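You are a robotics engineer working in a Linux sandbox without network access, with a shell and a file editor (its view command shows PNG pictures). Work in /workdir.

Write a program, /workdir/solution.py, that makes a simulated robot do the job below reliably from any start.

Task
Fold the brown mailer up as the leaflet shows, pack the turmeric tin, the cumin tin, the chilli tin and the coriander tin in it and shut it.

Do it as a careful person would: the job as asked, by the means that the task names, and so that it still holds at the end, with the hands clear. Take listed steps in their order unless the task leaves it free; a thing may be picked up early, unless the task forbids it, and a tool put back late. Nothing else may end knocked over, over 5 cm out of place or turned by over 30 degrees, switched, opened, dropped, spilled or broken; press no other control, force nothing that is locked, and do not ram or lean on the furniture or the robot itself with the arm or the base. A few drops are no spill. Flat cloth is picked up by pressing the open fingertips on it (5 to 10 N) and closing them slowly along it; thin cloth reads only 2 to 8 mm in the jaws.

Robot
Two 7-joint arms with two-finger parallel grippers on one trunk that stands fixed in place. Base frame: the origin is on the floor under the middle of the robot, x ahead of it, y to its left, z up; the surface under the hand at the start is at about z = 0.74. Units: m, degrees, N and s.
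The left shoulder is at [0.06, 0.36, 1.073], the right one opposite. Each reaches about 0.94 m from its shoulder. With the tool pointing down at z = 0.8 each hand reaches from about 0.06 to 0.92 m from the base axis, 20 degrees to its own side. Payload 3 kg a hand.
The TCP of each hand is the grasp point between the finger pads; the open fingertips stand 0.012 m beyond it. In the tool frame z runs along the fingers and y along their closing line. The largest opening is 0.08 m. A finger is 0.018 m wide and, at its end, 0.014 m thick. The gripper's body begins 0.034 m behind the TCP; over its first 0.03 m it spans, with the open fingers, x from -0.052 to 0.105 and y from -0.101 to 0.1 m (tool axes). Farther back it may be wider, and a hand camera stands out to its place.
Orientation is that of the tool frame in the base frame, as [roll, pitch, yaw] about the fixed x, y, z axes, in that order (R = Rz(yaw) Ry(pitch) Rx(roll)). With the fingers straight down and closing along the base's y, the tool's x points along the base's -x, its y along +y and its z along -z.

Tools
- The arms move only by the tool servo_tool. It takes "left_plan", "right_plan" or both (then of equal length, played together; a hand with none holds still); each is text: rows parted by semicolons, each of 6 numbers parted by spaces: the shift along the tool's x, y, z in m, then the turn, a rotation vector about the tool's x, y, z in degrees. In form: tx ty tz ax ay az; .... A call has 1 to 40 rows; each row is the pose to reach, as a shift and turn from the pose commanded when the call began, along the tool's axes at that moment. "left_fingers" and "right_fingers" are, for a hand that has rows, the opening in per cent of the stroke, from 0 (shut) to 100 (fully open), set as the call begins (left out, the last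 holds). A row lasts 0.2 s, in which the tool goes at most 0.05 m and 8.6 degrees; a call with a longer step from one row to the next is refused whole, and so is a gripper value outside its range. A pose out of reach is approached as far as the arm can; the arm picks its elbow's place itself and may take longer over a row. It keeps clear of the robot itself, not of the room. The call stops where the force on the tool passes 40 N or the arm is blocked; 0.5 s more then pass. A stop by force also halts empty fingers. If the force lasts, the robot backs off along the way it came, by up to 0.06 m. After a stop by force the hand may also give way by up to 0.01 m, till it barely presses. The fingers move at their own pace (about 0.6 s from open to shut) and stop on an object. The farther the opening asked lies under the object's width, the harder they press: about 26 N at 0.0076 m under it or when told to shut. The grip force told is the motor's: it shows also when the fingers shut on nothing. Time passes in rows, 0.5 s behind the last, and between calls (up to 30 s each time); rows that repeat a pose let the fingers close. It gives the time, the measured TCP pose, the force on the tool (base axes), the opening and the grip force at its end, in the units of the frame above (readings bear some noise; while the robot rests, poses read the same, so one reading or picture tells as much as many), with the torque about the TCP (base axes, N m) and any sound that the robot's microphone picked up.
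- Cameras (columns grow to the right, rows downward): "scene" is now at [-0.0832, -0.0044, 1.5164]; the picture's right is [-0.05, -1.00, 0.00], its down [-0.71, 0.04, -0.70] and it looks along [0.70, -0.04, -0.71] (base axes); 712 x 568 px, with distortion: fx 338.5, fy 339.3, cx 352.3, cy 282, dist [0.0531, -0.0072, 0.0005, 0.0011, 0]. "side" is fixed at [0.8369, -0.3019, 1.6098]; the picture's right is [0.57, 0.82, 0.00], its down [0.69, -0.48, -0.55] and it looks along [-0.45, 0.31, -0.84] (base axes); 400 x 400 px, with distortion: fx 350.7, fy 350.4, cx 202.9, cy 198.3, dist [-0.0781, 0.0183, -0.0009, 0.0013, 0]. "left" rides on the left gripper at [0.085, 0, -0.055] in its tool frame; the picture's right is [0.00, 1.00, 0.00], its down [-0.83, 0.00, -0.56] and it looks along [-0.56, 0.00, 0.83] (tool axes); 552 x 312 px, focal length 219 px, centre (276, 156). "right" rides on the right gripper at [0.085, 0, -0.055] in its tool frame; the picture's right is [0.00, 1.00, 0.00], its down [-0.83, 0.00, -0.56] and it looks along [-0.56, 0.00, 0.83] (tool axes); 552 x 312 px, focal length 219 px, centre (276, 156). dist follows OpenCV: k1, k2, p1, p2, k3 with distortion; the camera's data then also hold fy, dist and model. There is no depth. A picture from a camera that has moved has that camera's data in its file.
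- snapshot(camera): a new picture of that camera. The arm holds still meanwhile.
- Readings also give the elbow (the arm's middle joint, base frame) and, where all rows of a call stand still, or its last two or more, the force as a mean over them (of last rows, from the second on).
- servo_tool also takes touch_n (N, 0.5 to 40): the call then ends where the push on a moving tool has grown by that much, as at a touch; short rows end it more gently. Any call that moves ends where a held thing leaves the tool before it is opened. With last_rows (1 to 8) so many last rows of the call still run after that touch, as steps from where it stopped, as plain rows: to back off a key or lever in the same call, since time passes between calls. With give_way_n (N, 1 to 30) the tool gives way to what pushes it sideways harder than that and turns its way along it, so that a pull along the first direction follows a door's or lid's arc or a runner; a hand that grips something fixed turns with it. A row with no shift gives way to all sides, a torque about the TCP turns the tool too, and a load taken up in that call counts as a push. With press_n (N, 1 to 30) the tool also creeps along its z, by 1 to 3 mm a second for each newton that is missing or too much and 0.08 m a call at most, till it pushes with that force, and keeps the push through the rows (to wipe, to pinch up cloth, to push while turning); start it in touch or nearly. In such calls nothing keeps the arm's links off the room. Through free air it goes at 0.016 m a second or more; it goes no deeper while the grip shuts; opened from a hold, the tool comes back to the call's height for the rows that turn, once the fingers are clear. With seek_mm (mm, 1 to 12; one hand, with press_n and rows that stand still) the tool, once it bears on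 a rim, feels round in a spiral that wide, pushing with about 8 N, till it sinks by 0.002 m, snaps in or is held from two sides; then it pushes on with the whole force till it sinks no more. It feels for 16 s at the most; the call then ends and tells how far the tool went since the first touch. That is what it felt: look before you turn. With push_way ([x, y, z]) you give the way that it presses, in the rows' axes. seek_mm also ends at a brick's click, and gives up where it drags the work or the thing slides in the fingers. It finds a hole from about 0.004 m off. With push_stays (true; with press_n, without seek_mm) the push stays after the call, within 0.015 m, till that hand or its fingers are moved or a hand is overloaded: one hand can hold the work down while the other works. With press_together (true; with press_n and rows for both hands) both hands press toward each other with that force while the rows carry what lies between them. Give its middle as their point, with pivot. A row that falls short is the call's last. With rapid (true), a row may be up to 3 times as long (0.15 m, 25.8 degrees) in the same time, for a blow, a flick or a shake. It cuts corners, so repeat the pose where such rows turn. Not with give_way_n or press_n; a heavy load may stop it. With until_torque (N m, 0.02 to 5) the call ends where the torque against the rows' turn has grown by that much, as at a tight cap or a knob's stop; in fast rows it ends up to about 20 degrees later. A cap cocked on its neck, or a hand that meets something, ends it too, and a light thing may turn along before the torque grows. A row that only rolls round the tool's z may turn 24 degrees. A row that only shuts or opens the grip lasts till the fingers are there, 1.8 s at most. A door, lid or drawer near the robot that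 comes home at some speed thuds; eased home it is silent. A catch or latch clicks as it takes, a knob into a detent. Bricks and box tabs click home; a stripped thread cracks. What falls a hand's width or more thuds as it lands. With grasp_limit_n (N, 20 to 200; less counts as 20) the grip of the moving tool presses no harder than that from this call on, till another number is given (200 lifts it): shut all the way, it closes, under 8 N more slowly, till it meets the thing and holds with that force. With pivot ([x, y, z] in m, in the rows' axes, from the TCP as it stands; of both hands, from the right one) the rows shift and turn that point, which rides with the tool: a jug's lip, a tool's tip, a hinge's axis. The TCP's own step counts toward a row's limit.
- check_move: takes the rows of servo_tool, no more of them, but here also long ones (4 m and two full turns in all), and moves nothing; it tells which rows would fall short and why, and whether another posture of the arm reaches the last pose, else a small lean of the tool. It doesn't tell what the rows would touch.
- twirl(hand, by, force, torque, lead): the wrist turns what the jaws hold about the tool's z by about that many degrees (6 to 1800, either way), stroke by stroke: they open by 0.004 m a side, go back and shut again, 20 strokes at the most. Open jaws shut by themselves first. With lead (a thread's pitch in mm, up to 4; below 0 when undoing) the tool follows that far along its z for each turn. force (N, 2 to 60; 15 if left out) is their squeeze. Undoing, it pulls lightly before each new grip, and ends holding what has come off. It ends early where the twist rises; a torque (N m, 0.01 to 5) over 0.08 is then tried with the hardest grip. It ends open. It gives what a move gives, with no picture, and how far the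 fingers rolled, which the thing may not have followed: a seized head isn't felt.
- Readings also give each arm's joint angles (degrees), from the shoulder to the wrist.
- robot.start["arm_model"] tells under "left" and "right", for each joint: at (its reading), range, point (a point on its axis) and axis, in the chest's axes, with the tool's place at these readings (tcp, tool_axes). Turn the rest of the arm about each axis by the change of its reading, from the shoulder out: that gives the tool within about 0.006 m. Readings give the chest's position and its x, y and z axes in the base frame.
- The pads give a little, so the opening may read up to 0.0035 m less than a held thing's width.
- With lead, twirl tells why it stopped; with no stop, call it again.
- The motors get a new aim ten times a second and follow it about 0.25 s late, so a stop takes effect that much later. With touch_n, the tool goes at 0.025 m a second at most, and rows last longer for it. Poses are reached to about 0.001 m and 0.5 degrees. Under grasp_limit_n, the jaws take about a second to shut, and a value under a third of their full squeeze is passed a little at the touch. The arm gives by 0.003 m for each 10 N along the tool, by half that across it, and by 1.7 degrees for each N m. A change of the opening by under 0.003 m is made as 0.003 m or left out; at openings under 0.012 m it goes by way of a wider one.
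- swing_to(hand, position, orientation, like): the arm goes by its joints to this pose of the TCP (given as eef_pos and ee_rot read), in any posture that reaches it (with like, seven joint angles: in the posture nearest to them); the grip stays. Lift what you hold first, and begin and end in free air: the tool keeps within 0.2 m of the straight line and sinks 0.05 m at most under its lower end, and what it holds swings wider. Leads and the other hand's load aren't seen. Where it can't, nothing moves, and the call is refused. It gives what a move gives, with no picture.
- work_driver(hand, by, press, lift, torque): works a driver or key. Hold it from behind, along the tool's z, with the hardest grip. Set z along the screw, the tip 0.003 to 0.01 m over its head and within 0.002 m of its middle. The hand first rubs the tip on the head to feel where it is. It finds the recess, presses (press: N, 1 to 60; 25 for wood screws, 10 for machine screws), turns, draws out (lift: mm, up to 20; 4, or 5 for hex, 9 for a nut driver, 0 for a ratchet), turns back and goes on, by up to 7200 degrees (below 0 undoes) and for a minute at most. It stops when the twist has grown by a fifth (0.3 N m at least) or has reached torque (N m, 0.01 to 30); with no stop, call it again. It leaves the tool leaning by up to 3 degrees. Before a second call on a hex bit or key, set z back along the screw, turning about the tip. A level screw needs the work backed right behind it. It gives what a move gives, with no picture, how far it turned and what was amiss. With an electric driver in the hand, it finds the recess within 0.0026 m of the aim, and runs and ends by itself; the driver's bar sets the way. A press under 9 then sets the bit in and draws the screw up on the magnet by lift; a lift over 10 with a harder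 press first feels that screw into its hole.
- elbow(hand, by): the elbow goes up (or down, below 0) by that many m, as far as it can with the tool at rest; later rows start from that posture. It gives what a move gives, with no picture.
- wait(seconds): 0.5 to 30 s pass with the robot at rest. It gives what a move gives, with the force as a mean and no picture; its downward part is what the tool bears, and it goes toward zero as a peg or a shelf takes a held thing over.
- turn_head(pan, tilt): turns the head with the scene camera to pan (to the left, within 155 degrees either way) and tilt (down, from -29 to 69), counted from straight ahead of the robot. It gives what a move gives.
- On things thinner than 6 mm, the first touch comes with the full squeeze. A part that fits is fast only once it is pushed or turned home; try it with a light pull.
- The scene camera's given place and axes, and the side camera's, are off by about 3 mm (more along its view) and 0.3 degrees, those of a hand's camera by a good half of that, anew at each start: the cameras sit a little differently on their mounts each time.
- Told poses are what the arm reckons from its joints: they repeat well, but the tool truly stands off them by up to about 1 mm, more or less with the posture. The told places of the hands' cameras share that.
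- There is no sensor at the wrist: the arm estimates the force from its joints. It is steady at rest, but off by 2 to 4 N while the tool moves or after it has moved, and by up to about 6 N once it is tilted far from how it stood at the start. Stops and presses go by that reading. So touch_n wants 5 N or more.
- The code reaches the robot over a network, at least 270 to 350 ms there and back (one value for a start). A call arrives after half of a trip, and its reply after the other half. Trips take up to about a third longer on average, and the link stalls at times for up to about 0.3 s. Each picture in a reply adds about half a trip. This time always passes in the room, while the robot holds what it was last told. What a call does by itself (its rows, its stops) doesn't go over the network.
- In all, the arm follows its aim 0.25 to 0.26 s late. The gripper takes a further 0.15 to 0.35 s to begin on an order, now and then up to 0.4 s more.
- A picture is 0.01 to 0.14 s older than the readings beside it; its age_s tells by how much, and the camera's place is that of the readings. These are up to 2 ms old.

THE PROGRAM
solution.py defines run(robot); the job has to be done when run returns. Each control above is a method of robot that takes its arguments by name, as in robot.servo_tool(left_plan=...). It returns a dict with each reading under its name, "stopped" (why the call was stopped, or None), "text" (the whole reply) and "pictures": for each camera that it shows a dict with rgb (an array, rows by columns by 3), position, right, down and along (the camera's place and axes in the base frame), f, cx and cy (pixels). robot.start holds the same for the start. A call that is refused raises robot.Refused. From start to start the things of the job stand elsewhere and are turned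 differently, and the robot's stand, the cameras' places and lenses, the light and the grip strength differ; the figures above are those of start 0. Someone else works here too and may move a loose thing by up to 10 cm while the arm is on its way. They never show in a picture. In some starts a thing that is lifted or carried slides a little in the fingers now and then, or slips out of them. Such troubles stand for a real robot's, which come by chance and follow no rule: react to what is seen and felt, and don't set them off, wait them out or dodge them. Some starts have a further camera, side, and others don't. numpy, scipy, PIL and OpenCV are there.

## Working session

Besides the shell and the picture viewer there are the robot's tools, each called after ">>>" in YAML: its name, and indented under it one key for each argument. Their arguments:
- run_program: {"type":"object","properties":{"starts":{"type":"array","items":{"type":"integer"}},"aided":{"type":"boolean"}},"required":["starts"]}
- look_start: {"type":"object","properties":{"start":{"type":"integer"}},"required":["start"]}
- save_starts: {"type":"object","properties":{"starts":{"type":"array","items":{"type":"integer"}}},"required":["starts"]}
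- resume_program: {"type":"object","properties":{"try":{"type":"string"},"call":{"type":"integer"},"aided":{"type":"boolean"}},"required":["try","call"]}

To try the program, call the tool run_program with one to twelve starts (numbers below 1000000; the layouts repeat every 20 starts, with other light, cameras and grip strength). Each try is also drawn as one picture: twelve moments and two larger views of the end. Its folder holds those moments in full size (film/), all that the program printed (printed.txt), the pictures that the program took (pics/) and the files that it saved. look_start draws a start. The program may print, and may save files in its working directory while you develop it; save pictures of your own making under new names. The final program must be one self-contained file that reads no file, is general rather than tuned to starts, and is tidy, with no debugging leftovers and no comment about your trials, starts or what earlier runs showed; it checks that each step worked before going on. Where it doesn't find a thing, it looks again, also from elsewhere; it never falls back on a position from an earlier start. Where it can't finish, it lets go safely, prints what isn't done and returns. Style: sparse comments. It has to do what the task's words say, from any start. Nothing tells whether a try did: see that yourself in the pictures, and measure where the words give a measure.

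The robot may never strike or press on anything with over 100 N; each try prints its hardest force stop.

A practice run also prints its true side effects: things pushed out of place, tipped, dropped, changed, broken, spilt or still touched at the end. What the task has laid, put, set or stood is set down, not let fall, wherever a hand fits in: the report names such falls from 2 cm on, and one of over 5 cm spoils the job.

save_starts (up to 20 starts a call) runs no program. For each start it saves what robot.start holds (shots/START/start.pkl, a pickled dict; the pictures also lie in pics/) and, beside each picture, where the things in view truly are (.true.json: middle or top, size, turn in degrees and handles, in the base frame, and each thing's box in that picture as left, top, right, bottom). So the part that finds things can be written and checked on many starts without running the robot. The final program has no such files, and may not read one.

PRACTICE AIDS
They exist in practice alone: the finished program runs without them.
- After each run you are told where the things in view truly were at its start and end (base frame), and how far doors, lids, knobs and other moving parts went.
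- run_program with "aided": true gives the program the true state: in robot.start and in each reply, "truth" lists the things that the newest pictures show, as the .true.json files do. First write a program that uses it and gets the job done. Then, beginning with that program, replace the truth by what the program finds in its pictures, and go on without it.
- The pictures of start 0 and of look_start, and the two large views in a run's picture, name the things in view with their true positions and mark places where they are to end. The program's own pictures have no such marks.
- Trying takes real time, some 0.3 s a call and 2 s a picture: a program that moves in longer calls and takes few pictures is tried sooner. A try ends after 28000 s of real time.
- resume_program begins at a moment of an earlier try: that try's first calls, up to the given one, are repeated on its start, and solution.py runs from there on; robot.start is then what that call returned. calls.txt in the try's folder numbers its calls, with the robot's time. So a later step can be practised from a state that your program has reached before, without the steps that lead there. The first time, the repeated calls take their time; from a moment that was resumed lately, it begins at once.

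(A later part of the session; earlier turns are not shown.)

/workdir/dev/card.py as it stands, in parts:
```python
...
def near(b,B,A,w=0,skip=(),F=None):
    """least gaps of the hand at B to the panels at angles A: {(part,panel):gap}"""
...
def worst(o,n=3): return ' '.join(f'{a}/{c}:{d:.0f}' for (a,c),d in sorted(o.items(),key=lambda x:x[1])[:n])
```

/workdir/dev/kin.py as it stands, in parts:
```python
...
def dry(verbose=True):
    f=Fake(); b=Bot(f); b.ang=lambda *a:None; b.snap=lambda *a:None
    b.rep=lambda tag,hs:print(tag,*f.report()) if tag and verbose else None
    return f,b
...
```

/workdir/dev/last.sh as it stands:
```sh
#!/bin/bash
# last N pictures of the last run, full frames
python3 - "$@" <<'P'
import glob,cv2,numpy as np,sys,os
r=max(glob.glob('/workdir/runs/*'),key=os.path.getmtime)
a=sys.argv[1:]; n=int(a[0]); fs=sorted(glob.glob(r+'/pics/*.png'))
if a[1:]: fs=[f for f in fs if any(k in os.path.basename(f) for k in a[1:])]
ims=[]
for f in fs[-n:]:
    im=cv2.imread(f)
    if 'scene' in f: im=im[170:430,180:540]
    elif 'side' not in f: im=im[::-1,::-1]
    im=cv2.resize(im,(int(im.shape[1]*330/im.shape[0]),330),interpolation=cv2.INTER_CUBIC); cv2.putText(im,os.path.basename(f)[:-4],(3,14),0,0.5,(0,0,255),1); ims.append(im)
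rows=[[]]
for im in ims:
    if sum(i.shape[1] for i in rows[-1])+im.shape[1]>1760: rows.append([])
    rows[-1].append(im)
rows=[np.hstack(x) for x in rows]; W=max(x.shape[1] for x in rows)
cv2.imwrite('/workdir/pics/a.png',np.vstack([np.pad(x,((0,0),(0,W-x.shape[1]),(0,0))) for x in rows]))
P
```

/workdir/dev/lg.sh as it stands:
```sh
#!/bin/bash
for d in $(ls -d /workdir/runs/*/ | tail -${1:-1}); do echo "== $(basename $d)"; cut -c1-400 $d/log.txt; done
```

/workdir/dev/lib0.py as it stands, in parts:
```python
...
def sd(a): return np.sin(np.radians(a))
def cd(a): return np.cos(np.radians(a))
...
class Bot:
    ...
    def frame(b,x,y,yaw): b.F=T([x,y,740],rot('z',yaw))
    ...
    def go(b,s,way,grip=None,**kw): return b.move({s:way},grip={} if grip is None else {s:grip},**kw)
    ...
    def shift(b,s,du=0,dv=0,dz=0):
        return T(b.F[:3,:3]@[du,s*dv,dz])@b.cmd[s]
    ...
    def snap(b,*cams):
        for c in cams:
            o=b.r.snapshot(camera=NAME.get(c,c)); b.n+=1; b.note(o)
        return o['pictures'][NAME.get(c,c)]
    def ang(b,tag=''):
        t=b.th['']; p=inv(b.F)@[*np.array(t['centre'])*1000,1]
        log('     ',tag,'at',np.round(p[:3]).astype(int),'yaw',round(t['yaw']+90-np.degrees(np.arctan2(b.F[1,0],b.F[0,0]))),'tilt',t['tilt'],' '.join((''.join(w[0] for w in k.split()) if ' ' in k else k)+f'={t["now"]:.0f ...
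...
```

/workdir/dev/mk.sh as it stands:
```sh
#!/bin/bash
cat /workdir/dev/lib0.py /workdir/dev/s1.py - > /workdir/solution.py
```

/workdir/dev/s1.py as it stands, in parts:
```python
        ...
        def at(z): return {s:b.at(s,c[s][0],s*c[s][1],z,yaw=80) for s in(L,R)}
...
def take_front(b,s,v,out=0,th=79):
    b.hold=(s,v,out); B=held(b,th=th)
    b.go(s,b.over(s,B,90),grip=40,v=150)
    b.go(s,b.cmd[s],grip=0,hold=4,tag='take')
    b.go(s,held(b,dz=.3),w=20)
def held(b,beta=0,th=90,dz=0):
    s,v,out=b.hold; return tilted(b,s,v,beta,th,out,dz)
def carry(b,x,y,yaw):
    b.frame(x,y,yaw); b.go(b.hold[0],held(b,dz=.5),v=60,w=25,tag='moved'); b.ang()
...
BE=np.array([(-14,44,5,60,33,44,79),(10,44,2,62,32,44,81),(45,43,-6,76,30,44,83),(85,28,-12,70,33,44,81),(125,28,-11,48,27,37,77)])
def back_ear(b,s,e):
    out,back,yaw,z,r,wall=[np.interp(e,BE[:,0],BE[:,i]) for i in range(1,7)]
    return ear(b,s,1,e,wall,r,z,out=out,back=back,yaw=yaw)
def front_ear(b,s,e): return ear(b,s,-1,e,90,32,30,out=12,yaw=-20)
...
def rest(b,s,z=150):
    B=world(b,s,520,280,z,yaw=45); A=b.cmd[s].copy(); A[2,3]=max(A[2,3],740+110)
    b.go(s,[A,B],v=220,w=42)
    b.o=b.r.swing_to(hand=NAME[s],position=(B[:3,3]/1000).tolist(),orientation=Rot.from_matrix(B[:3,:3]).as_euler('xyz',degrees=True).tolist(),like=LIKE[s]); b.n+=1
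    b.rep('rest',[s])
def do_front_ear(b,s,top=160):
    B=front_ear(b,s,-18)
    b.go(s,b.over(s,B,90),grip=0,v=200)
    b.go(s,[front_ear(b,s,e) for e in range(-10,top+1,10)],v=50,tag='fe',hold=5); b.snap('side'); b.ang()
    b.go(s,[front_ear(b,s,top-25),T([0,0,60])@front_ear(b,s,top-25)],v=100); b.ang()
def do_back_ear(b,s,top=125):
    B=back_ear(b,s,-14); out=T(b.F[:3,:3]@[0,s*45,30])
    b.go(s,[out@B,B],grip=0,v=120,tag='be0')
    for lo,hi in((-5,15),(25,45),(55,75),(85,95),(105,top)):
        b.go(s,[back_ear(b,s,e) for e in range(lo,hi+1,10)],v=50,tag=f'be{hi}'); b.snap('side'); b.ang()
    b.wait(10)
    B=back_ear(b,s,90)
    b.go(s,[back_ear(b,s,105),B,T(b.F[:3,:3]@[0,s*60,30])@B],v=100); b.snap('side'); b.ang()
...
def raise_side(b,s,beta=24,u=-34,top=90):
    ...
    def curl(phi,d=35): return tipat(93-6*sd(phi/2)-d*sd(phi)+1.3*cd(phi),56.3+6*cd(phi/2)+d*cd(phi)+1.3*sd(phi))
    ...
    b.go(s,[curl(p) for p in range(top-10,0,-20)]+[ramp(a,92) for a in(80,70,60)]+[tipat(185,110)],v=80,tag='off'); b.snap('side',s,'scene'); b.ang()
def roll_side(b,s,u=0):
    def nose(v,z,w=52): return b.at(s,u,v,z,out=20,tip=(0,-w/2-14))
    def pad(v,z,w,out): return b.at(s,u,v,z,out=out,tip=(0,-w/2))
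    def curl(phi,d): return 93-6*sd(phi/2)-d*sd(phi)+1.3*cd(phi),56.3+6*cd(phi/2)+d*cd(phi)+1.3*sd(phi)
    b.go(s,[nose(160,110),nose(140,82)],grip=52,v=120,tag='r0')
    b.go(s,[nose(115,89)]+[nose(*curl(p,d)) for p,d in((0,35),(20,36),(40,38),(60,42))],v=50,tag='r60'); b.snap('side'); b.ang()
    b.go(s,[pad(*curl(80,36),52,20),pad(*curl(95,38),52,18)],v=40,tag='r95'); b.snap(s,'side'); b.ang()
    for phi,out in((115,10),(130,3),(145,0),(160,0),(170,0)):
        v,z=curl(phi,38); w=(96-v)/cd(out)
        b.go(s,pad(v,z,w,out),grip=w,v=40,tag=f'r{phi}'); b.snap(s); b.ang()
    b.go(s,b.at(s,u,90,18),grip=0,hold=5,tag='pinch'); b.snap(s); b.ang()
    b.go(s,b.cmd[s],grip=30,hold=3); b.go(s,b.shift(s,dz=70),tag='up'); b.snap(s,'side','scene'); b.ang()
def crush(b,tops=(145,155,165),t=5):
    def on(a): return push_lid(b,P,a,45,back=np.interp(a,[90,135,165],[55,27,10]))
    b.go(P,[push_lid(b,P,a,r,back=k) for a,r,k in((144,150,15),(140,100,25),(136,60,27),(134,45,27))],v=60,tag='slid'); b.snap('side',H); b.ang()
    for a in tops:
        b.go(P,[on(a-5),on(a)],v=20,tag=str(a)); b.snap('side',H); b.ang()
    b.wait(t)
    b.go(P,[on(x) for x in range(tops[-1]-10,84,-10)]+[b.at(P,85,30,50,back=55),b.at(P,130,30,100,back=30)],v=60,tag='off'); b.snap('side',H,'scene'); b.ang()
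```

View /workdir/pics/a.png

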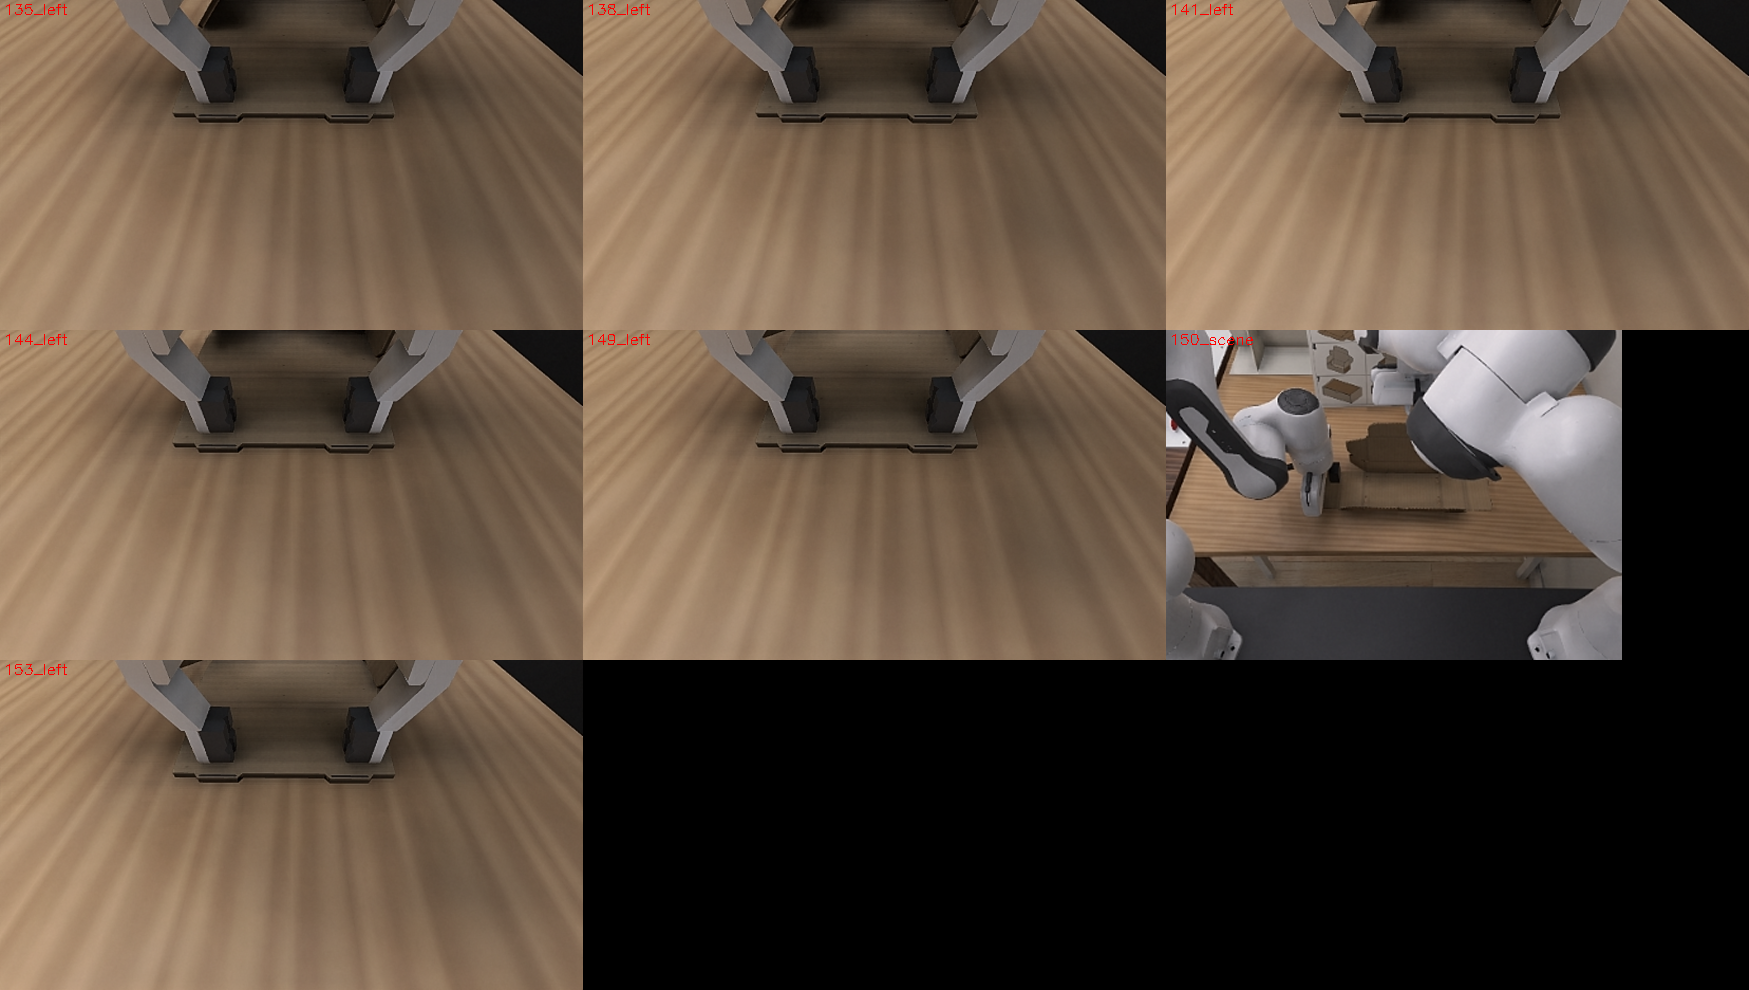

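```bash
cd /workdir; dev/mk.sh <<'E'
def main(b):
    b.frame(394,-42,-1)
    b.go(L,b.shift(L,dz=90)); rest(b,R); rest(b,L); b.snap('scene'); b.ang()
    b.go(L,b.at(L,50,190,40,out=15,yaw=90),grip=80); b.snap(L); b.ang()
    b.go(L,b.at(L,130,170,50,out=15,yaw=130)); b.snap(L); b.ang()
E
tail -1 runs/034_start8/calls.txt
```

```text
119 307.5 s snapshot
```

>>> resume_program:
  try: "034_start8"
  call: 119
  aided: true

```text
start 8: the program ran to its end; ended at 326 s after 10 calls; force stops 0; side effects: none; picture: runs/035_start8/film.png
truly, at the start (base frame, m): brown mailer middle [0.36, -0.059, 0.741], turned -74.0 degrees; turmeric tin middle [0.498, 0.28, 0.753], turned 157.0 degrees; brown mailer inside top [0.363, -0.058, 0.743], turned -74.0 degrees; cumin tin middle [0.472, 0.191, 0.753], turned 104.0 degrees; chilli tin middle [0.506, -0.215, 0.753], turned -12.0 degrees; coriander tin middle [0.645, -0.335, 0.753], turned -128.0 degrees; brown mailer left lid wing middle [0.488, 0.083, 0.741], turned to 0.0 degrees (shut 90.0, open 0.0); brown mailer left back ear middle [0.406, 0.072, 0.741], turned to 0.0 degrees (shut 90.0, open 0.0); brown mailer tuck flap middle [0.589, 0.005, 0.741], turned to -0.0 degrees (shut 90.0, open 0.0); brown mailer right inner wall middle [0.409, -0.235, 0.741], turned to 0.0 degrees (shut 90.0, open 0.0); leaflet middle [0.735, -0.014, 0.887], turned -89.0 degrees; brown mailer lid middle [0.515, -0.016, 0.741], turned to -0.0 degrees (shut 90.0, open 0.0); brown mailer left inner wall middle [0.311, 0.116, 0.741], turned to 0.0 degrees (shut 90.0, open 0.0); brown mailer right wall top middle [0.401, -0.205, 0.741], turned to 0.0 degrees (shut 90.0, open 0.0); brown mailer left wall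 top middle [0.319, 0.087, 0.741], turned to 0.0 degrees (shut 90.0, open 0.0); brown mailer right back ear middle [0.467, -0.147, 0.741], turned to 0.0 degrees (shut 90.0, open 0.0)
truly, at the end (base frame, m): brown mailer middle [0.394, -0.041, 0.742], turned -91.0 degrees; turmeric tin middle [0.609, 0.29, 0.753], turned -158.0 degrees; brown mailer inside top [0.398, -0.041, 0.743], turned -91.0 degrees; cumin tin middle [0.555, 0.193, 0.753], turned 108.0 degrees; chilli tin middle [0.58, -0.289, 0.753], turned -27.0 degrees; coriander tin middle [0.645, -0.335, 0.753], turned -128.0 degrees; brown mailer left back ear middle [0.461, 0.067, 0.769], turned to -35.3 degrees (shut 90.0, open 0.0); brown mailer left lid wing middle [0.437, 0.06, 0.849], turned to 0.2 degrees (shut 90.0, open 0.0); brown mailer left inner wall middle [0.396, 0.141, 0.741], turned to 0.1 degrees (shut 90.0, open 0.0); brown mailer left wall top middle [0.396, 0.11, 0.742], turned to -0.1 degrees (shut 90.0, open 0.0); brown mailer left outer wall middle [0.396, 0.08, 0.742], turned to 0.0 degrees (shut 90.0, open 0.0); brown mailer right lid wing middle [0.435, -0.144, 0.849], turned to 0.2 degrees (shut 90.0, open 0.0); brown mailer back wall middle [0.446, -0.042, 0.769], turned to 95.6 degrees (shut 90.0, open 0.0); brown mailer right back ear middle [0.458, -0.151, 0.769], turned to -35.3 degrees (shut 90.0, open 0.0); brown mailer lid middle [0.436, -0.042, 0.848], turned to 1.9 degrees (shut 90.0, open 0.0); brown mailer left front ear middle [0.331, 0.073, 0.766], turned to 0.1 degrees (shut 90.0, open 0.0)
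truly, parts that move: brown mailer left lid wing turns from 90 (shut) to 0 (open) degrees: 0 at the start, 0 to 0.6 on the way, 0.2 at the end; brown mailer left back ear turns from 90 (shut) to 0 (open) degrees: 0 at the start, -35.3 to 0 on the way, -35.3 at the end; brown mailer tuck flap turns from 90 (shut) to 0 (open) degrees: -0 at the start, -0 to 2.2 on the way, 1.1 at the end; brown mailer right inner wall turns from 90 (shut) to 0 (open) degrees: 0 at the start, 0 to 0 on the way, -0 at the end; brown mailer lid turns from 90 (shut) to 0 (open) degrees: -0 at the start, -3 to 15.7 on the way, 1.9 at the end; brown mailer left inner wall turns from 90 (shut) to 0 (open) degrees: 0 at the start, 0 to 0.1 on the way, 0.1 at the end; brown mailer right wall top turns from 90 (shut) to 0 (open) degrees: 0 at the start, 0 to 0.1 on the way, 0.1 at the end; brown mailer left wall top turns from 90 (shut) to 0 (open) degrees: 0 at the start, -0.1 to 0 on the way, -0.1 at the end
```

```bash
cd /workdir; dev/lg.sh; dev/last.sh 3 left scene
```

```text
== 035_start8
[1]  t=309 l F[1 0 0] w50.4 ERR[-0.3  0.9 -7.4] 0.4  
[3] rest t=316 r F[ 1 -1  1] w0.0  
[4]  t=318 l F[-1  0  1] w50.4 ERR[-1.1  0.8 -7.2] 0.5  
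[5] rest t=320 l F[1 1 0] w50.4  
       at [0 1 2] yaw 0 tilt 0 bw=96? lbe=-35 lid=2 rbe=-35
       at [0 1 2] yaw 0 tilt 0 bw=96 lbe=-35 lid=2 rbe=-35
       at [0 1 2] yaw 0 tilt 0 bw=96 lbe=-35 lid=2 rbe=-35
```

View /workdir/pics/a.png

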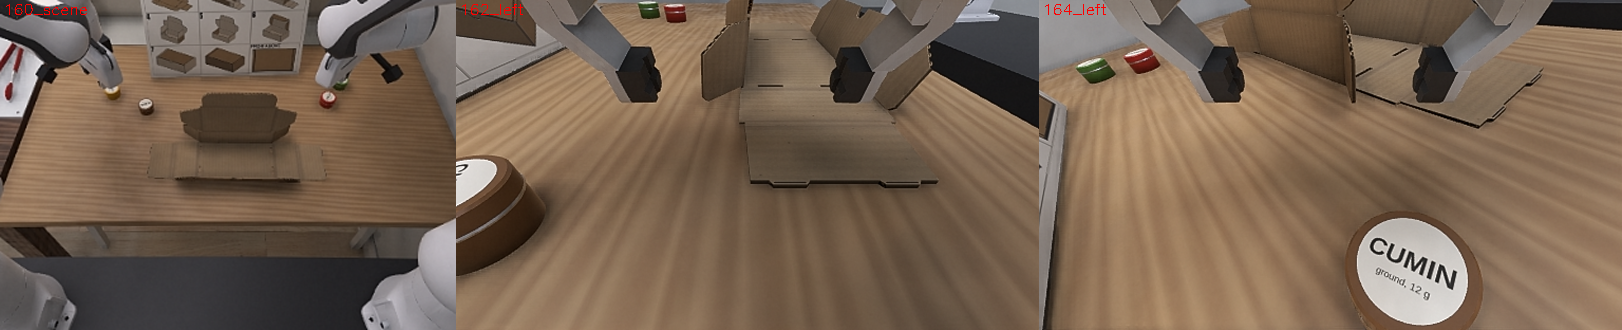

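```bash
cd /workdir; dev/mk.sh <<'E'
def main(b):
    b.frame(394,-40,0)
    crush(b,tops=(143,150),t=20)
    b.go(L,b.shift(L,dz=90)); rest(b,R); rest(b,L); b.snap('scene','side'); b.ang()
E
```

```text
(no output)
```

>>> resume_program:
  try: "026_start8"
  call: 100
  aided: true

```text
start 8: the program ran to its end; ended at 302 s after 21 calls; force stops 0; side effects: none; picture: runs/036_start8/film.png
truly, at the start (base frame, m): brown mailer middle [0.36, -0.059, 0.741], turned -74.0 degrees; turmeric tin middle [0.498, 0.28, 0.753], turned 157.0 degrees; brown mailer inside top [0.363, -0.058, 0.743], turned -74.0 degrees; cumin tin middle [0.472, 0.191, 0.753], turned 104.0 degrees; chilli tin middle [0.506, -0.215, 0.753], turned -12.0 degrees; coriander tin middle [0.645, -0.335, 0.753], turned -128.0 degrees; brown mailer left lid wing middle [0.488, 0.083, 0.741], turned to 0.0 degrees (shut 90.0, open 0.0); brown mailer left back ear middle [0.406, 0.072, 0.741], turned to 0.0 degrees (shut 90.0, open 0.0); brown mailer tuck flap middle [0.589, 0.005, 0.741], turned to -0.0 degrees (shut 90.0, open 0.0); brown mailer right inner wall middle [0.409, -0.235, 0.741], turned to 0.0 degrees (shut 90.0, open 0.0); leaflet middle [0.735, -0.014, 0.887], turned -89.0 degrees; brown mailer lid middle [0.515, -0.016, 0.741], turned to -0.0 degrees (shut 90.0, open 0.0); brown mailer left inner wall middle [0.311, 0.116, 0.741], turned to 0.0 degrees (shut 90.0, open 0.0); brown mailer right wall top middle [0.401, -0.205, 0.741], turned to 0.0 degrees (shut 90.0, open 0.0); brown mailer left wall top middle [0.319, 0.087, 0.741], turned to 0.0 degrees (shut 90.0, open 0.0); brown mailer right back ear middle [0.467, -0.147, 0.741], turned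 to 0.0 degrees (shut 90.0, open 0.0)
truly, at the end (base frame, m): brown mailer middle [0.394, -0.042, 0.742], turned -91.0 degrees; turmeric tin middle [0.609, 0.29, 0.753], turned -158.0 degrees; brown mailer inside top [0.398, -0.042, 0.743], turned -91.0 degrees; cumin tin middle [0.555, 0.193, 0.753], turned 108.0 degrees; chilli tin middle [0.58, -0.289, 0.753], turned -27.0 degrees; coriander tin middle [0.645, -0.335, 0.753], turned -128.0 degrees; brown mailer right lid wing middle [0.451, -0.144, 0.85], turned to 0.2 degrees (shut 90.0, open 0.0); brown mailer right back ear middle [0.452, -0.156, 0.767], turned to -8.9 degrees (shut 90.0, open 0.0); brown mailer right inner wall middle [0.391, -0.224, 0.742], turned to -0.0 degrees (shut 90.0, open 0.0); brown mailer right wall top middle [0.392, -0.193, 0.742], turned to 0.1 degrees (shut 90.0, open 0.0); brown mailer left lid wing middle [0.454, 0.06, 0.85], turned to 0.6 degrees (shut 90.0, open 0.0); brown mailer right outer wall middle [0.392, -0.163, 0.742], turned to 0.0 degrees (shut 90.0, open 0.0); brown mailer left inner wall middle [0.396, 0.141, 0.742], turned to 0.1 degrees (shut 90.0, open 0.0); brown mailer tuck flap middle [0.453, -0.042, 0.925], turned to 1.2 degrees (shut 90.0, open 0.0); brown mailer lid middle [0.452, -0.042, 0.849], turned to 2.7 degrees (shut 90.0, open 0.0); brown mailer left back ear middle [0.455, 0.071, 0.767], turned to -8.9 degrees (shut 90.0, open 0.0)
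truly, parts that move: brown mailer left lid wing turns from 90 (shut) to 0 (open) degrees: 0 at the start, 0 to 0.6 on the way, 0.6 at the end; brown mailer left back ear turns from 90 (shut) to 0 (open) degrees: 0 at the start, -21.4 to 0 on the way, -8.9 at the end; brown mailer tuck flap turns from 90 (shut) to 0 (open) degrees: -0 at the start, -0 to 2.2 on the way, 1.2 at the end; brown mailer right inner wall turns from 90 (shut) to 0 (open) degrees: 0 at the start, 0 to 0 on the way, -0 at the end; brown mailer lid turns from 90 (shut) to 0 (open) degrees: -0 at the start, -0 to 15.7 on the way, 2.7 at the end; brown mailer left inner wall turns from 90 (shut) to 0 (open) degrees: 0 at the start, 0 to 0.1 on the way, 0.1 at the end; brown mailer right wall top turns from 90 (shut) to 0 (open) degrees: 0 at the start, 0 to 0.1 on the way, 0.1 at the end; brown mailer left wall top turns from 90 (shut) to 0 (open) degrees: 0 at the start, -0.1 to 0 on the way, -0.1 at the end
```

```bash
cd /workdir; dev/lg.sh; tail -1 runs/036_start8/calls.txt
```

```text
== 036_start8
[1] slid t=256 r F[ 0 -2  4] w0.0  
       at [ 0 -1  1] yaw -1 tilt 0 bw=133 fw=79 lid=3 tf=2?
[4] 143 t=258 r F[ 4 -1 11] w0.0  
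       at [ 0 -2  1] yaw -1 tilt 0 bw=139 fw=79 lbe=-6 lid=3 rbe=-6 tf=2?
[7] 150 t=260 r F[ 7 -1 12] w0.0 ERR[ 3.7 -0.1  4.6] 0.6  
       at [ 0 -2  1] yaw -1 tilt 0 bw=143 fw=79 lbe=-14 lid=3 rbe=-14 tf=2?
[11] off t=286 r F[ 0  0 -1] w0.0  
       at [ 0 -2  2] yaw -1 tilt 0 bw=86 fw=79? lbe=-9 lid=3 rbe=-9
[15]  t=290 l F[1 1 0] w50.4 ERR[ 0.2  1.  -7.4] 0.5  
[17] rest t=296 r F[ 0 -1  1] w0.0  
[19] rest t=300 l F[-1  2  0] w50.4  
       at [ 0 -2  2] yaw -1 tilt 0 bw=86? fw=79? lbe=-9 lid=3 rbe=-9
121 301.4 s snapshot
```

```bash
cd /workdir
cat > dev/d1.py <<'E'
import sys; sys.path.insert(0,'/workdir/dev')
from card import *
exec(open('/workdir/dev/s1.py').read())
f,b=dry(); b.frame(500,0,0)
for v,out,th in((60,12,90),(60,12,93),(60,12,86),(60,12,79)):
    b.hold=(L,v,out); B=held(b,th=th)
    print(v,out,th,[ (bw,worst(near(b,B,dict(fw=th,bw=bw,lid=3),w=2,skip=['fw']),1)) for bw in(85,88,91,94)])
BE[:,6]=[86,88,90,88,86]
for e in (-25,-14,10,45,65,85,105,125):
    B=back_ear(b,R,e)
    print(e,worst(near(b,B,dict(fw=90,bw=np.interp(e,BE[:,0],BE[:,6]),lid=3,rbe=e),w=0,skip=['rbe']),5))
for e in range(-20,161,20):
    B=front_ear(b,R,e)
    print(e,worst(near(b,B,dict(fw=90,bw=86,lid=3,rbe=75,rfe=e),w=0,skip=['rfe']),4))
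E
python3 dev/d1.py
```

```text
60 12 90 [(85, 'body/lid:11'), (88, 'body/llw:6'), (91, 'body/lid:-2'), (94, 'body/lid:-9')]
60 12 93 [(85, 'body/lid:6'), (88, 'body/llw:-1'), (91, 'body/llw:-8'), (94, 'body/llw:-14')]
60 12 86 [(85, 'f+/lfe:15'), (88, 'body/lid:13'), (91, 'body/lid:8'), (94, 'body/lid:0')]
60 12 79 [(85, 'f-/lfe:15'), (88, 'f-/lfe:15'), (91, 'f-/lfe:15'), (94, 'body/llw:14')]
-25 body/rlw:-1 body/table:13 cam/table:15 f/table:21 cam/riw:23
-14 body/rlw:6 body/table:14 cam/table:16 f/table:22 cam/riw:27
10 cam/table:14 body/table:19 body/rlw:22 box/rlw:22 f/table:23
45 cam/table:5 box/rlw:7 f-/row:21 f-/rwt:22 f+/row:23
65 box/rlw:10 body/rfe:15 cam/table:22 body/rlw:25 f-/row:25
85 body/rfe:10 body/rlw:11 box/rlw:21 body/fw:22 box/lid:26
105 body/rlw:9 body/rfe:13 body/fw:13 box/rlw:15 box/lid:15
125 box/rlw:3 box/lid:3 body/rlw:7 cam/rfe:13 body/fw:17
-20 f+/fw:17 body/rfe:21 body/fw:27 f/table:28
0 f+/fw:20 body/rfe:22 f-/row:27 body/fw:28
20 f+/fw:21 body/rfe:23 f-/row:25 f-/rwt:26
40 f+/fw:19 body/rfe:25 f-/row:25 f-/rwt:26
60 f+/fw:20 body/rfe:25 f-/row:25 f/table:28
80 f+/rbe:20 f+/fw:24 f-/row:26 body/rfe:26
100 f+/rbe:16 f-/rbe:18 box/rlw:23 body/lid:24
120 f-/rbe:19 f+/rbe:19 box/rlw:21 body/lid:22
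140 f-/fw:16 body/fw:19 body/rfe:20 f+/fw:22
160 f-/fw:4 f+/fw:11 body/fw:16 body/rfe:17
```

```bash
cd /workdir; python3 - <<'E'
s=open('dev/s1.py').read()
s=s.replace("def roll_side(b,s,u=0):","def roll_side(b,s,u=-8):").replace("b.at(s,u,90,18),grip=0","b.at(s,u,90,21),grip=0").replace("v,z=curl(phi,38); w=(96-v)/cd(out)\n","v,z=curl(phi,38); z=max(z,22); w=(96-v)/cd(out)\n")
s=s.replace("def do_back_ear(b,s,top=125):\n    B=back_ear(b,s,-14)","def do_back_ear(b,s,top=125):\n    B=back_ear(b,s,-20)")
open('dev/s1.py','w').write(s)
E
dev/mk.sh <<'E'
def main(b):
    b.frame(394,-41.5,-.7)
    BE[:,6]=[86,87,88,87,85]
    take_front(b,L,60,12); carry(b,500,0,0)
    do_back_ear(b,R); rest(b,R); b.snap('scene'); b.ang()
    do_front_ear(b,R); b.snap('scene','side'); b.ang()
    raise_side(b,R,beta=22); roll_side(b,R)
E
```

```text
(no output)
```

>>> resume_program:
  try: "036_start8"
  call: 121
  aided: true

```text
start 8: the program ran to its end; ended at 426 s after 77 calls; force stops 0; side effects: kit front is still touched; picture: runs/037_start8/film.png
truly, at the start (base frame, m): brown mailer middle [0.36, -0.059, 0.741], turned -74.0 degrees; turmeric tin middle [0.498, 0.28, 0.753], turned 157.0 degrees; brown mailer inside top [0.363, -0.058, 0.743], turned -74.0 degrees; cumin tin middle [0.472, 0.191, 0.753], turned 104.0 degrees; chilli tin middle [0.506, -0.215, 0.753], turned -12.0 degrees; coriander tin middle [0.645, -0.335, 0.753], turned -128.0 degrees; brown mailer left lid wing middle [0.488, 0.083, 0.741], turned to 0.0 degrees (shut 90.0, open 0.0); brown mailer left back ear middle [0.406, 0.072, 0.741], turned to 0.0 degrees (shut 90.0, open 0.0); brown mailer tuck flap middle [0.589, 0.005, 0.741], turned to -0.0 degrees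 (shut 90.0, open 0.0); brown mailer right inner wall middle [0.409, -0.235, 0.741], turned to 0.0 degrees (shut 90.0, open 0.0); leaflet middle [0.735, -0.014, 0.887], turned -89.0 degrees; brown mailer lid middle [0.515, -0.016, 0.741], turned to -0.0 degrees (shut 90.0, open 0.0); brown mailer left inner wall middle [0.311, 0.116, 0.741], turned to 0.0 degrees (shut 90.0, open 0.0); brown mailer right wall top middle [0.401, -0.205, 0.741], turned to 0.0 degrees (shut 90.0, open 0.0); brown mailer left wall top middle [0.319, 0.087, 0.741], turned to 0.0 degrees (shut 90.0, open 0.0); brown mailer right back ear middle [0.467, -0.147, 0.741], turned to 0.0 degrees (shut 90.0, open 0.0)
truly, at the end (base frame, m): brown mailer middle [0.5, -0.002, 0.742], turned -90.0 degrees; turmeric tin middle [0.609, 0.29, 0.753], turned -158.0 degrees; brown mailer inside top [0.504, -0.002, 0.743], turned -90.0 degrees; cumin tin middle [0.57, 0.195, 0.753], turned 103.0 degrees; chilli tin middle [0.58, -0.289, 0.753], turned -27.0 degrees; coriander tin middle [0.645, -0.335, 0.753], turned -128.0 degrees; brown mailer right inner wall middle [0.5, -0.112, 0.806], turned to 65.5 degrees (shut 90.0, open 0.0); brown mailer left front ear middle [0.446, 0.112, 0.768], turned to 0.1 degrees (shut 90.0, open 0.0); brown mailer front wall middle [0.446, -0.001, 0.769], turned to 89.5 degrees (shut 90.0, open 0.0); brown mailer right wall top middle [0.5, -0.133, 0.786], turned to 27.9 degrees (shut 90.0, open 0.0); brown mailer right front ear middle [0.47, -0.092, 0.768], turned to 87.5 degrees (shut 90.0, open 0.0); brown mailer right outer wall middle [0.5, -0.113, 0.762], turned to 47.9 degrees (shut 90.0, open 0.0); brown mailer right back ear middle [0.543, -0.1, 0.774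], turned to 68.7 degrees (shut 90.0, open 0.0); brown mailer right lid wing middle [0.581, -0.098, 0.848], turned to 45.7 degrees (shut 90.0, open 0.0); brown mailer left outer wall middle [0.501, 0.119, 0.742], turned to 0.7 degrees (shut 90.0, open 0.0); brown mailer left wall top middle [0.501, 0.15, 0.742], turned to -0.1 degrees (shut 90.0, open 0.0)
truly, parts that move: brown mailer left lid wing turns from 90 (shut) to 0 (open) degrees: 0 at the start, 0 to 0.6 on the way, 0.1 at the end; brown mailer left back ear turns from 90 (shut) to 0 (open) degrees: 0 at the start, -21.4 to 0 on the way, -7.8 at the end; brown mailer tuck flap turns from 90 (shut) to 0 (open) degrees: -0 at the start, -0 to 2.2 on the way, 1.2 at the end; brown mailer right inner wall turns from 90 (shut) to 0 (open) degrees: 0 at the start, 0 to 112.2 on the way, 65.5 at the end; brown mailer lid turns from 90 (shut) to 0 (open) degrees: -0 at the start, -1.2 to 15.7 on the way, -1.2 at the end; brown mailer left inner wall turns from 90 (shut) to 0 (open) degrees: 0 at the start, 0 to 0.1 on the way, 0.1 at the end; brown mailer right wall top turns from 90 (shut) to 0 (open) degrees: 0 at the start, 0 to 54.9 on the way, 27.9 at the end; brown mailer left wall top turns from 90 (shut) to 0 (open) degrees: 0 at the start, -0.1 to 0 on the way, -0.1 at the end
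```

```bash
cd /workdir; dev/lg.sh; dev/last.sh 6 right scene
```

```text
== 037_start8
[2] take t=308 l F[2 0 0] w2.9  
[4] moved t=312 l F[0 0 1] w2.9  
       at [0 0 2] yaw 0 tilt 0 bw=83 fw=89 lbe=-9 lid=2 rbe=-9?
[5] be0 t=315 r F[ 0 -2  0] w0.0  
[6] be15 t=317 r F[ 1 -1  0] w0.0  
       at [-1 -1  2] yaw 0 tilt 0 bw=83? fw=90 lbe=-9 lid=2? rbe=13
[8] be45 t=319 r F[ 2 -2  0] w0.0  
       at [-1 -1  2] yaw -1 tilt 0 bw=83? fw=90 lbe=-9 lid=2? rbe=40
[10] be75 t=321 r F[ 0 -7  1] w0.0 ERR[-0.1 -3.1  0.8] 0.8  
       at [3 3 3] yaw 2 tilt 1 bw=83? fw=89 lbe=-9 lid=2? rbe=59 rlw=40
[12] be95 t=323 r F[-3 -6  7] w0.0  
       at [4 3 2] yaw 2 tilt 1 bw=84 fw=89 lbe=-9? lid=2? rbe=80 rlw=71
[14] be125 t=326 r F[-8 -4 14] w0.0 ERR[-2.1  0.4  7.1] 1.0  
       at [9 5 3] yaw 5 tilt 1 bw=87 fw=87 lbe=-9? lid=2? rbe=106 rlw=92
       at [0 0 2] yaw 0 tilt 0 bw=87? fw=89 lbe=-9? lid=2? rbe=62 rlw=53
[20] rest t=344 r F[1 1 0] w0.0  
       at [0 0 2] yaw 0 tilt 0 bw=75 fw=89 lbe=-9 rbe=62? rlw=53?
[23] fe t=353 r F[ 1 -1  0] w0.0  
       at [0 0 2] yaw 0 tilt 0 bw=75 fw=89 lbe=-9? rbe=62 rfe=159 rlw=53
       at [0 0 2] yaw 0 tilt 0 bw=75? fw=89 lbe=-9 rbe=62 rfe=88 rlw=53
       at [0 0 2] yaw 0 tilt 0 bw=75? fw=89 lbe=-9 rbe=62 rfe=88 rlw=53
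[29] pitched t=363 l F[-1  0  1] w2.9  
       at [ 5 -1 22] yaw 0 tilt 22 bw=75 fw=79 lbe=-8 rbe=62? rfe=88? rlw=53?
[31] under t=366 r F[ 0 -3  1] w0.0  
       at [ 5  0 22] yaw 0 tilt 22 bw=75 fw=79 lbe=-8 rbe=62? rfe=87 rlw=53?
[34] level t=369 l F[1 1 3] w2.9 r F[ 0 -2 -1] w0.0  
       at [1 0 2] yaw 0 tilt 0 bw=75 fw=89 lbe=-8 rbe=62? rfe=87 riw=5 rlw=53? row=10 rwt=6
[37] down t=371 l F[-1  5 11] w2.9  
[38] 25 t=374 r F[ 0 -5 -1] w0.0  
       at [1 0 2] yaw 0 tilt 0 bw=75? fw=90 lbe=-8 rbe=62 rfe=87 riw=10 rlw=53? row=19 rwt=11
[40] 50 t=377 r F[ 1 -2 -1] w0.0  
       at [1 0 2] yaw 0 tilt 0 bw=75? fw=90 lbe=-8 rbe=67 rfe=87 riw=8 rlw=53? row=43 rwt=10
[42] 90 t=382 r F[ 0 -4  1] w0.0  
       at [1 0 2] yaw 0 tilt 0 bw=75? fw=90 lbe=-8? rbe=88 rfe=89 riw=6 rlw=53 row=86 rwt=7
[44] phi30 t=384 r F[ 1 -5  1] w0.0  
       at [1 0 2] yaw 0 tilt 0 bw=75? fw=90 lbe=-8? rbe=92 rfe=90 riw=13 rlw=53 row=90 rwt=16
[46] phi60 t=386 r F[ 0 -4  3] w0.0  
       at [1 0 1] yaw 0 tilt 0 bw=75? fw=90 lbe=-8? rbe=95 rfe=90 riw=13 rlw=50 row=90 rwt=44
[48] phi90 t=388 r F[ 1 -1  5] w0.0  
       at [1 0 1] yaw 0 tilt 0 bw=67 fw=90 lbe=-8? rbe=88 rfe=89 riw=56 rlw=46? row=86 rwt=55
[50] off t=392 r F[ 0  0 -2] w0.0  
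       at [1 0 2] yaw 0 tilt 0 bw=67 fw=90 lbe=-8 rbe=88? rfe=89? riw=27 rlw=46? row=48 rwt=28
[54] r0 t=398 r F[0 0 1] w51.7  
[55] r60 t=401 r F[ 0 -3 -1] w51.7  
       at [1 0 2] yaw 0 tilt 0 bw=67? fw=90 lbe=-8? rbe=86 rfe=89 riw=34 rlw=46 row=83 rwt=38
[57] r95 t=404 r F[ 0 -1  3] w51.7  
       at [1 0 1] yaw 0 tilt 0 bw=67? fw=90 lbe=-8? rbe=88 rfe=89 riw=48 rlw=46 row=87 rwt=50
[60] r115 t=406 r F[ 1 -2  4] w43.7  
       at [1 0 1] yaw 0 tilt 0 bw=67 fw=90 lbe=-8? rbe=93 rfe=89 riw=64 rlw=46 row=89 rwt=51
[62] r130 t=408 r F[-1 -3  5] w37.2  
       at [1 0 1] yaw 0 tilt 0 bw=67 fw=90 lbe=-8? rbe=89 rfe=89 riw=90 rlw=46 row=88 rwt=41
[64] r145 t=410 r F[-4 -2 14] w33.3  
       at [1 0 1] yaw 0 tilt 0 bw=68 fw=90 lbe=-8? rbe=90 rfe=90 riw=104 rlw=46 row=89 rwt=33
[66] r160 t=413 r F[-8  2 23] w29.9 ERR[ 0.3  3.9 10.3] 1.2  
       at [1 0 1] yaw 0 tilt 0 bw=68 fw=90 lbe=-8? rbe=89 rfe=89 riw=111 rlw=46 row=89 rwt=29
[68] r170 t=414 r F[-7 10 23] w29.6 ERR[ 0.4  6.9 10.4] 1.3  
       at [1 0 1] yaw 0 tilt 0 bw=68 fw=89 lbe=-8? rbe=89 rfe=90 riw=112 rlw=46 row=89 rwt=29
[70] pinch t=417 r F[-4 15 22] w29.1 ERR[ 0.6  8.2 11.2] 1.4  
       at [ 1 -1  1] yaw 0 tilt 0 bw=68 fw=89 lbe=-8? rbe=89 rfe=90 riw=112 rlw=46 row=89 rwt=29
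[72]  t=421 r F[0 2 2] w32.2 ERR[ 0.1  9.  12.7] 2.1  
[73] up t=423 r F[0 1 0] w30.4 ERR[ -0.5  -0.7 -13.5] 0.2 stopped in row 3 (right hand): the held thing left the tool; the commanded pose is now the 
[74] up t=424 r F[0 0 1] w30.4  
       at [ 0 -2  2] yaw 0 tilt 0 bw=69? fw=90 lbe=-8? rbe=69 rfe=88 riw=66 rlw=46 row=48 rwt=28
```

View /workdir/pics/a.png

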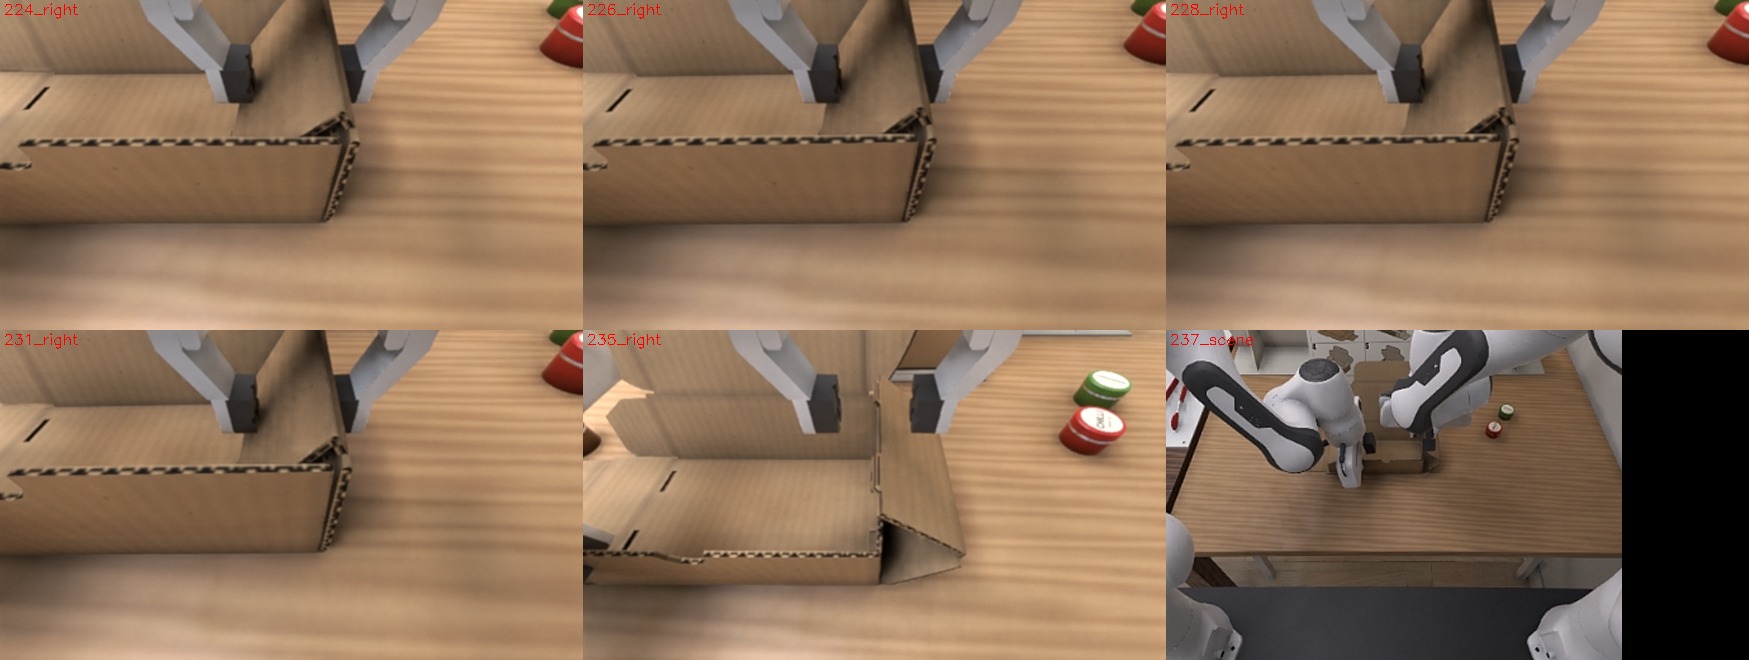

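```bash
cd /workdir
python3 - <<'E'
s=open('dev/s1.py').read(); s=s[:s.index('def roll_side')]
s+='''def curl(phi,d): return 93-6*sd(phi/2)-d*sd(phi)+1.3*cd(phi),56.3+6*cd(phi/2)+d*cd(phi)+1.3*sd(phi)
def squeeze(b,s,u,steps):
    for phi,out in steps:
        v,z=curl(phi,38); z=max(z,22); w=(96-v)/cd(out)
        b.go(s,b.at(s,u,v,z,out=out,tip=(0,-w/2)),grip=w,v=40,tag=f'r{phi}'); b.snap(s); b.ang()
def roll_side(b,s,u=-8):
    def nose(v,z,w=52): return b.at(s,u,v,z,out=20,tip=(0,-w/2-14))
    def pad(v,z,w,out): return b.at(s,u,v,z,out=out,tip=(0,-w/2))
    b.go(s,[nose(160,110),nose(140,82)],grip=52,v=120,tag='r0')
    b.go(s,[nose(115,89)]+[nose(*curl(p,d)) for p,d in((0,35),(20,36),(40,38),(60,42))],v=50,tag='r60')
    b.go(s,[pad(*curl(80,36),52,20),pad(*curl(95,38),52,18)],v=40,tag='r95')
    squeeze(b,s,u,((115,10),(130,3)))
def lid_prop(b,s,a,r=180): return b.at(s,54+r*cd(a)+15.3,60,r*sd(a),out=12,yaw=90)
def prop_lid(b,s,top=96):
    b.go(s,b.cmd[s],grip=30,hold=2)
    b.go(s,[b.shift(s,dz=45),b.at(s,-54,70,235,out=12,yaw=90),b.at(s,165,60,235,out=12,yaw=90)],v=200,tag='above'); b.snap(-s); b.ang()
    b.go(s,[b.at(s,165,60,175,out=12,yaw=90)],grip=0,v=120)
    b.go(s,[lid_prop(b,s,a) for a in np.linspace(70,top,6)],v=50,tag='propped'); b.snap(-s,'scene'); b.ang()
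def pinch_side(b,s,u=-8):
    squeeze(b,s,u,((145,0),(160,0),(170,0)))
    b.go(s,b.at(s,u,90,21),grip=0,hold=5,tag='pinch'); b.snap(s); b.ang()
    b.go(s,b.cmd[s],grip=30,hold=3); b.snap(s); b.ang()
'''
open('dev/s1.py','w').write(s)
E
cat > dev/d1.py <<'E'
import sys; sys.path.insert(0,'/workdir/dev')
from card import *
exec(open('/workdir/dev/s1.py').read())
f,b=dry(); b.frame(500,0,0)
rest(b,L); rest(b,R); take_front(b,L,60,12)
raise_side(b,R); roll_side(b,R); prop_lid(b,L); pinch_side(b,R)
E
python3 dev/d1.py | tail -8
dev/mk.sh <<'E'
def main(b):
    b.frame(500,0,0); b.hold=(L,60,12)
    roll_side(b,R); prop_lid(b,L); pinch_side(b,R)
E
```

```text
r115 arms (26, 'box', 'body') stand 252 joint (39, 4, 'r') table (69, 'body') wall 112
r130 arms (21, 'box', 'body') stand 249 joint (41, 4, 'r') table (75, 'body') wall 112
above arms (21, 'box', 'body') stand 212 joint (32, 4, 'l') table (72, 'cam') wall 112
propped arms (68, 'body', 'bulge') stand 377 joint (48, 2, 'l') table (207, 'cam') wall 112
r145 arms (68, 'box', 'l6') stand 247 joint (42, 4, 'r') table (73, 'body') wall 112
r160 arms (70, 'body', 'bulge') stand 244 joint (41, 4, 'r') table (67, 'body') wall 112
r170 arms (72, 'body', 'bulge') stand 244 joint (41, 4, 'r') table (67, 'body') wall 112
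pinch arms (73, 'body', 'bulge') stand 244 joint (41, 4, 'r') table (66, 'body') wall 112
```

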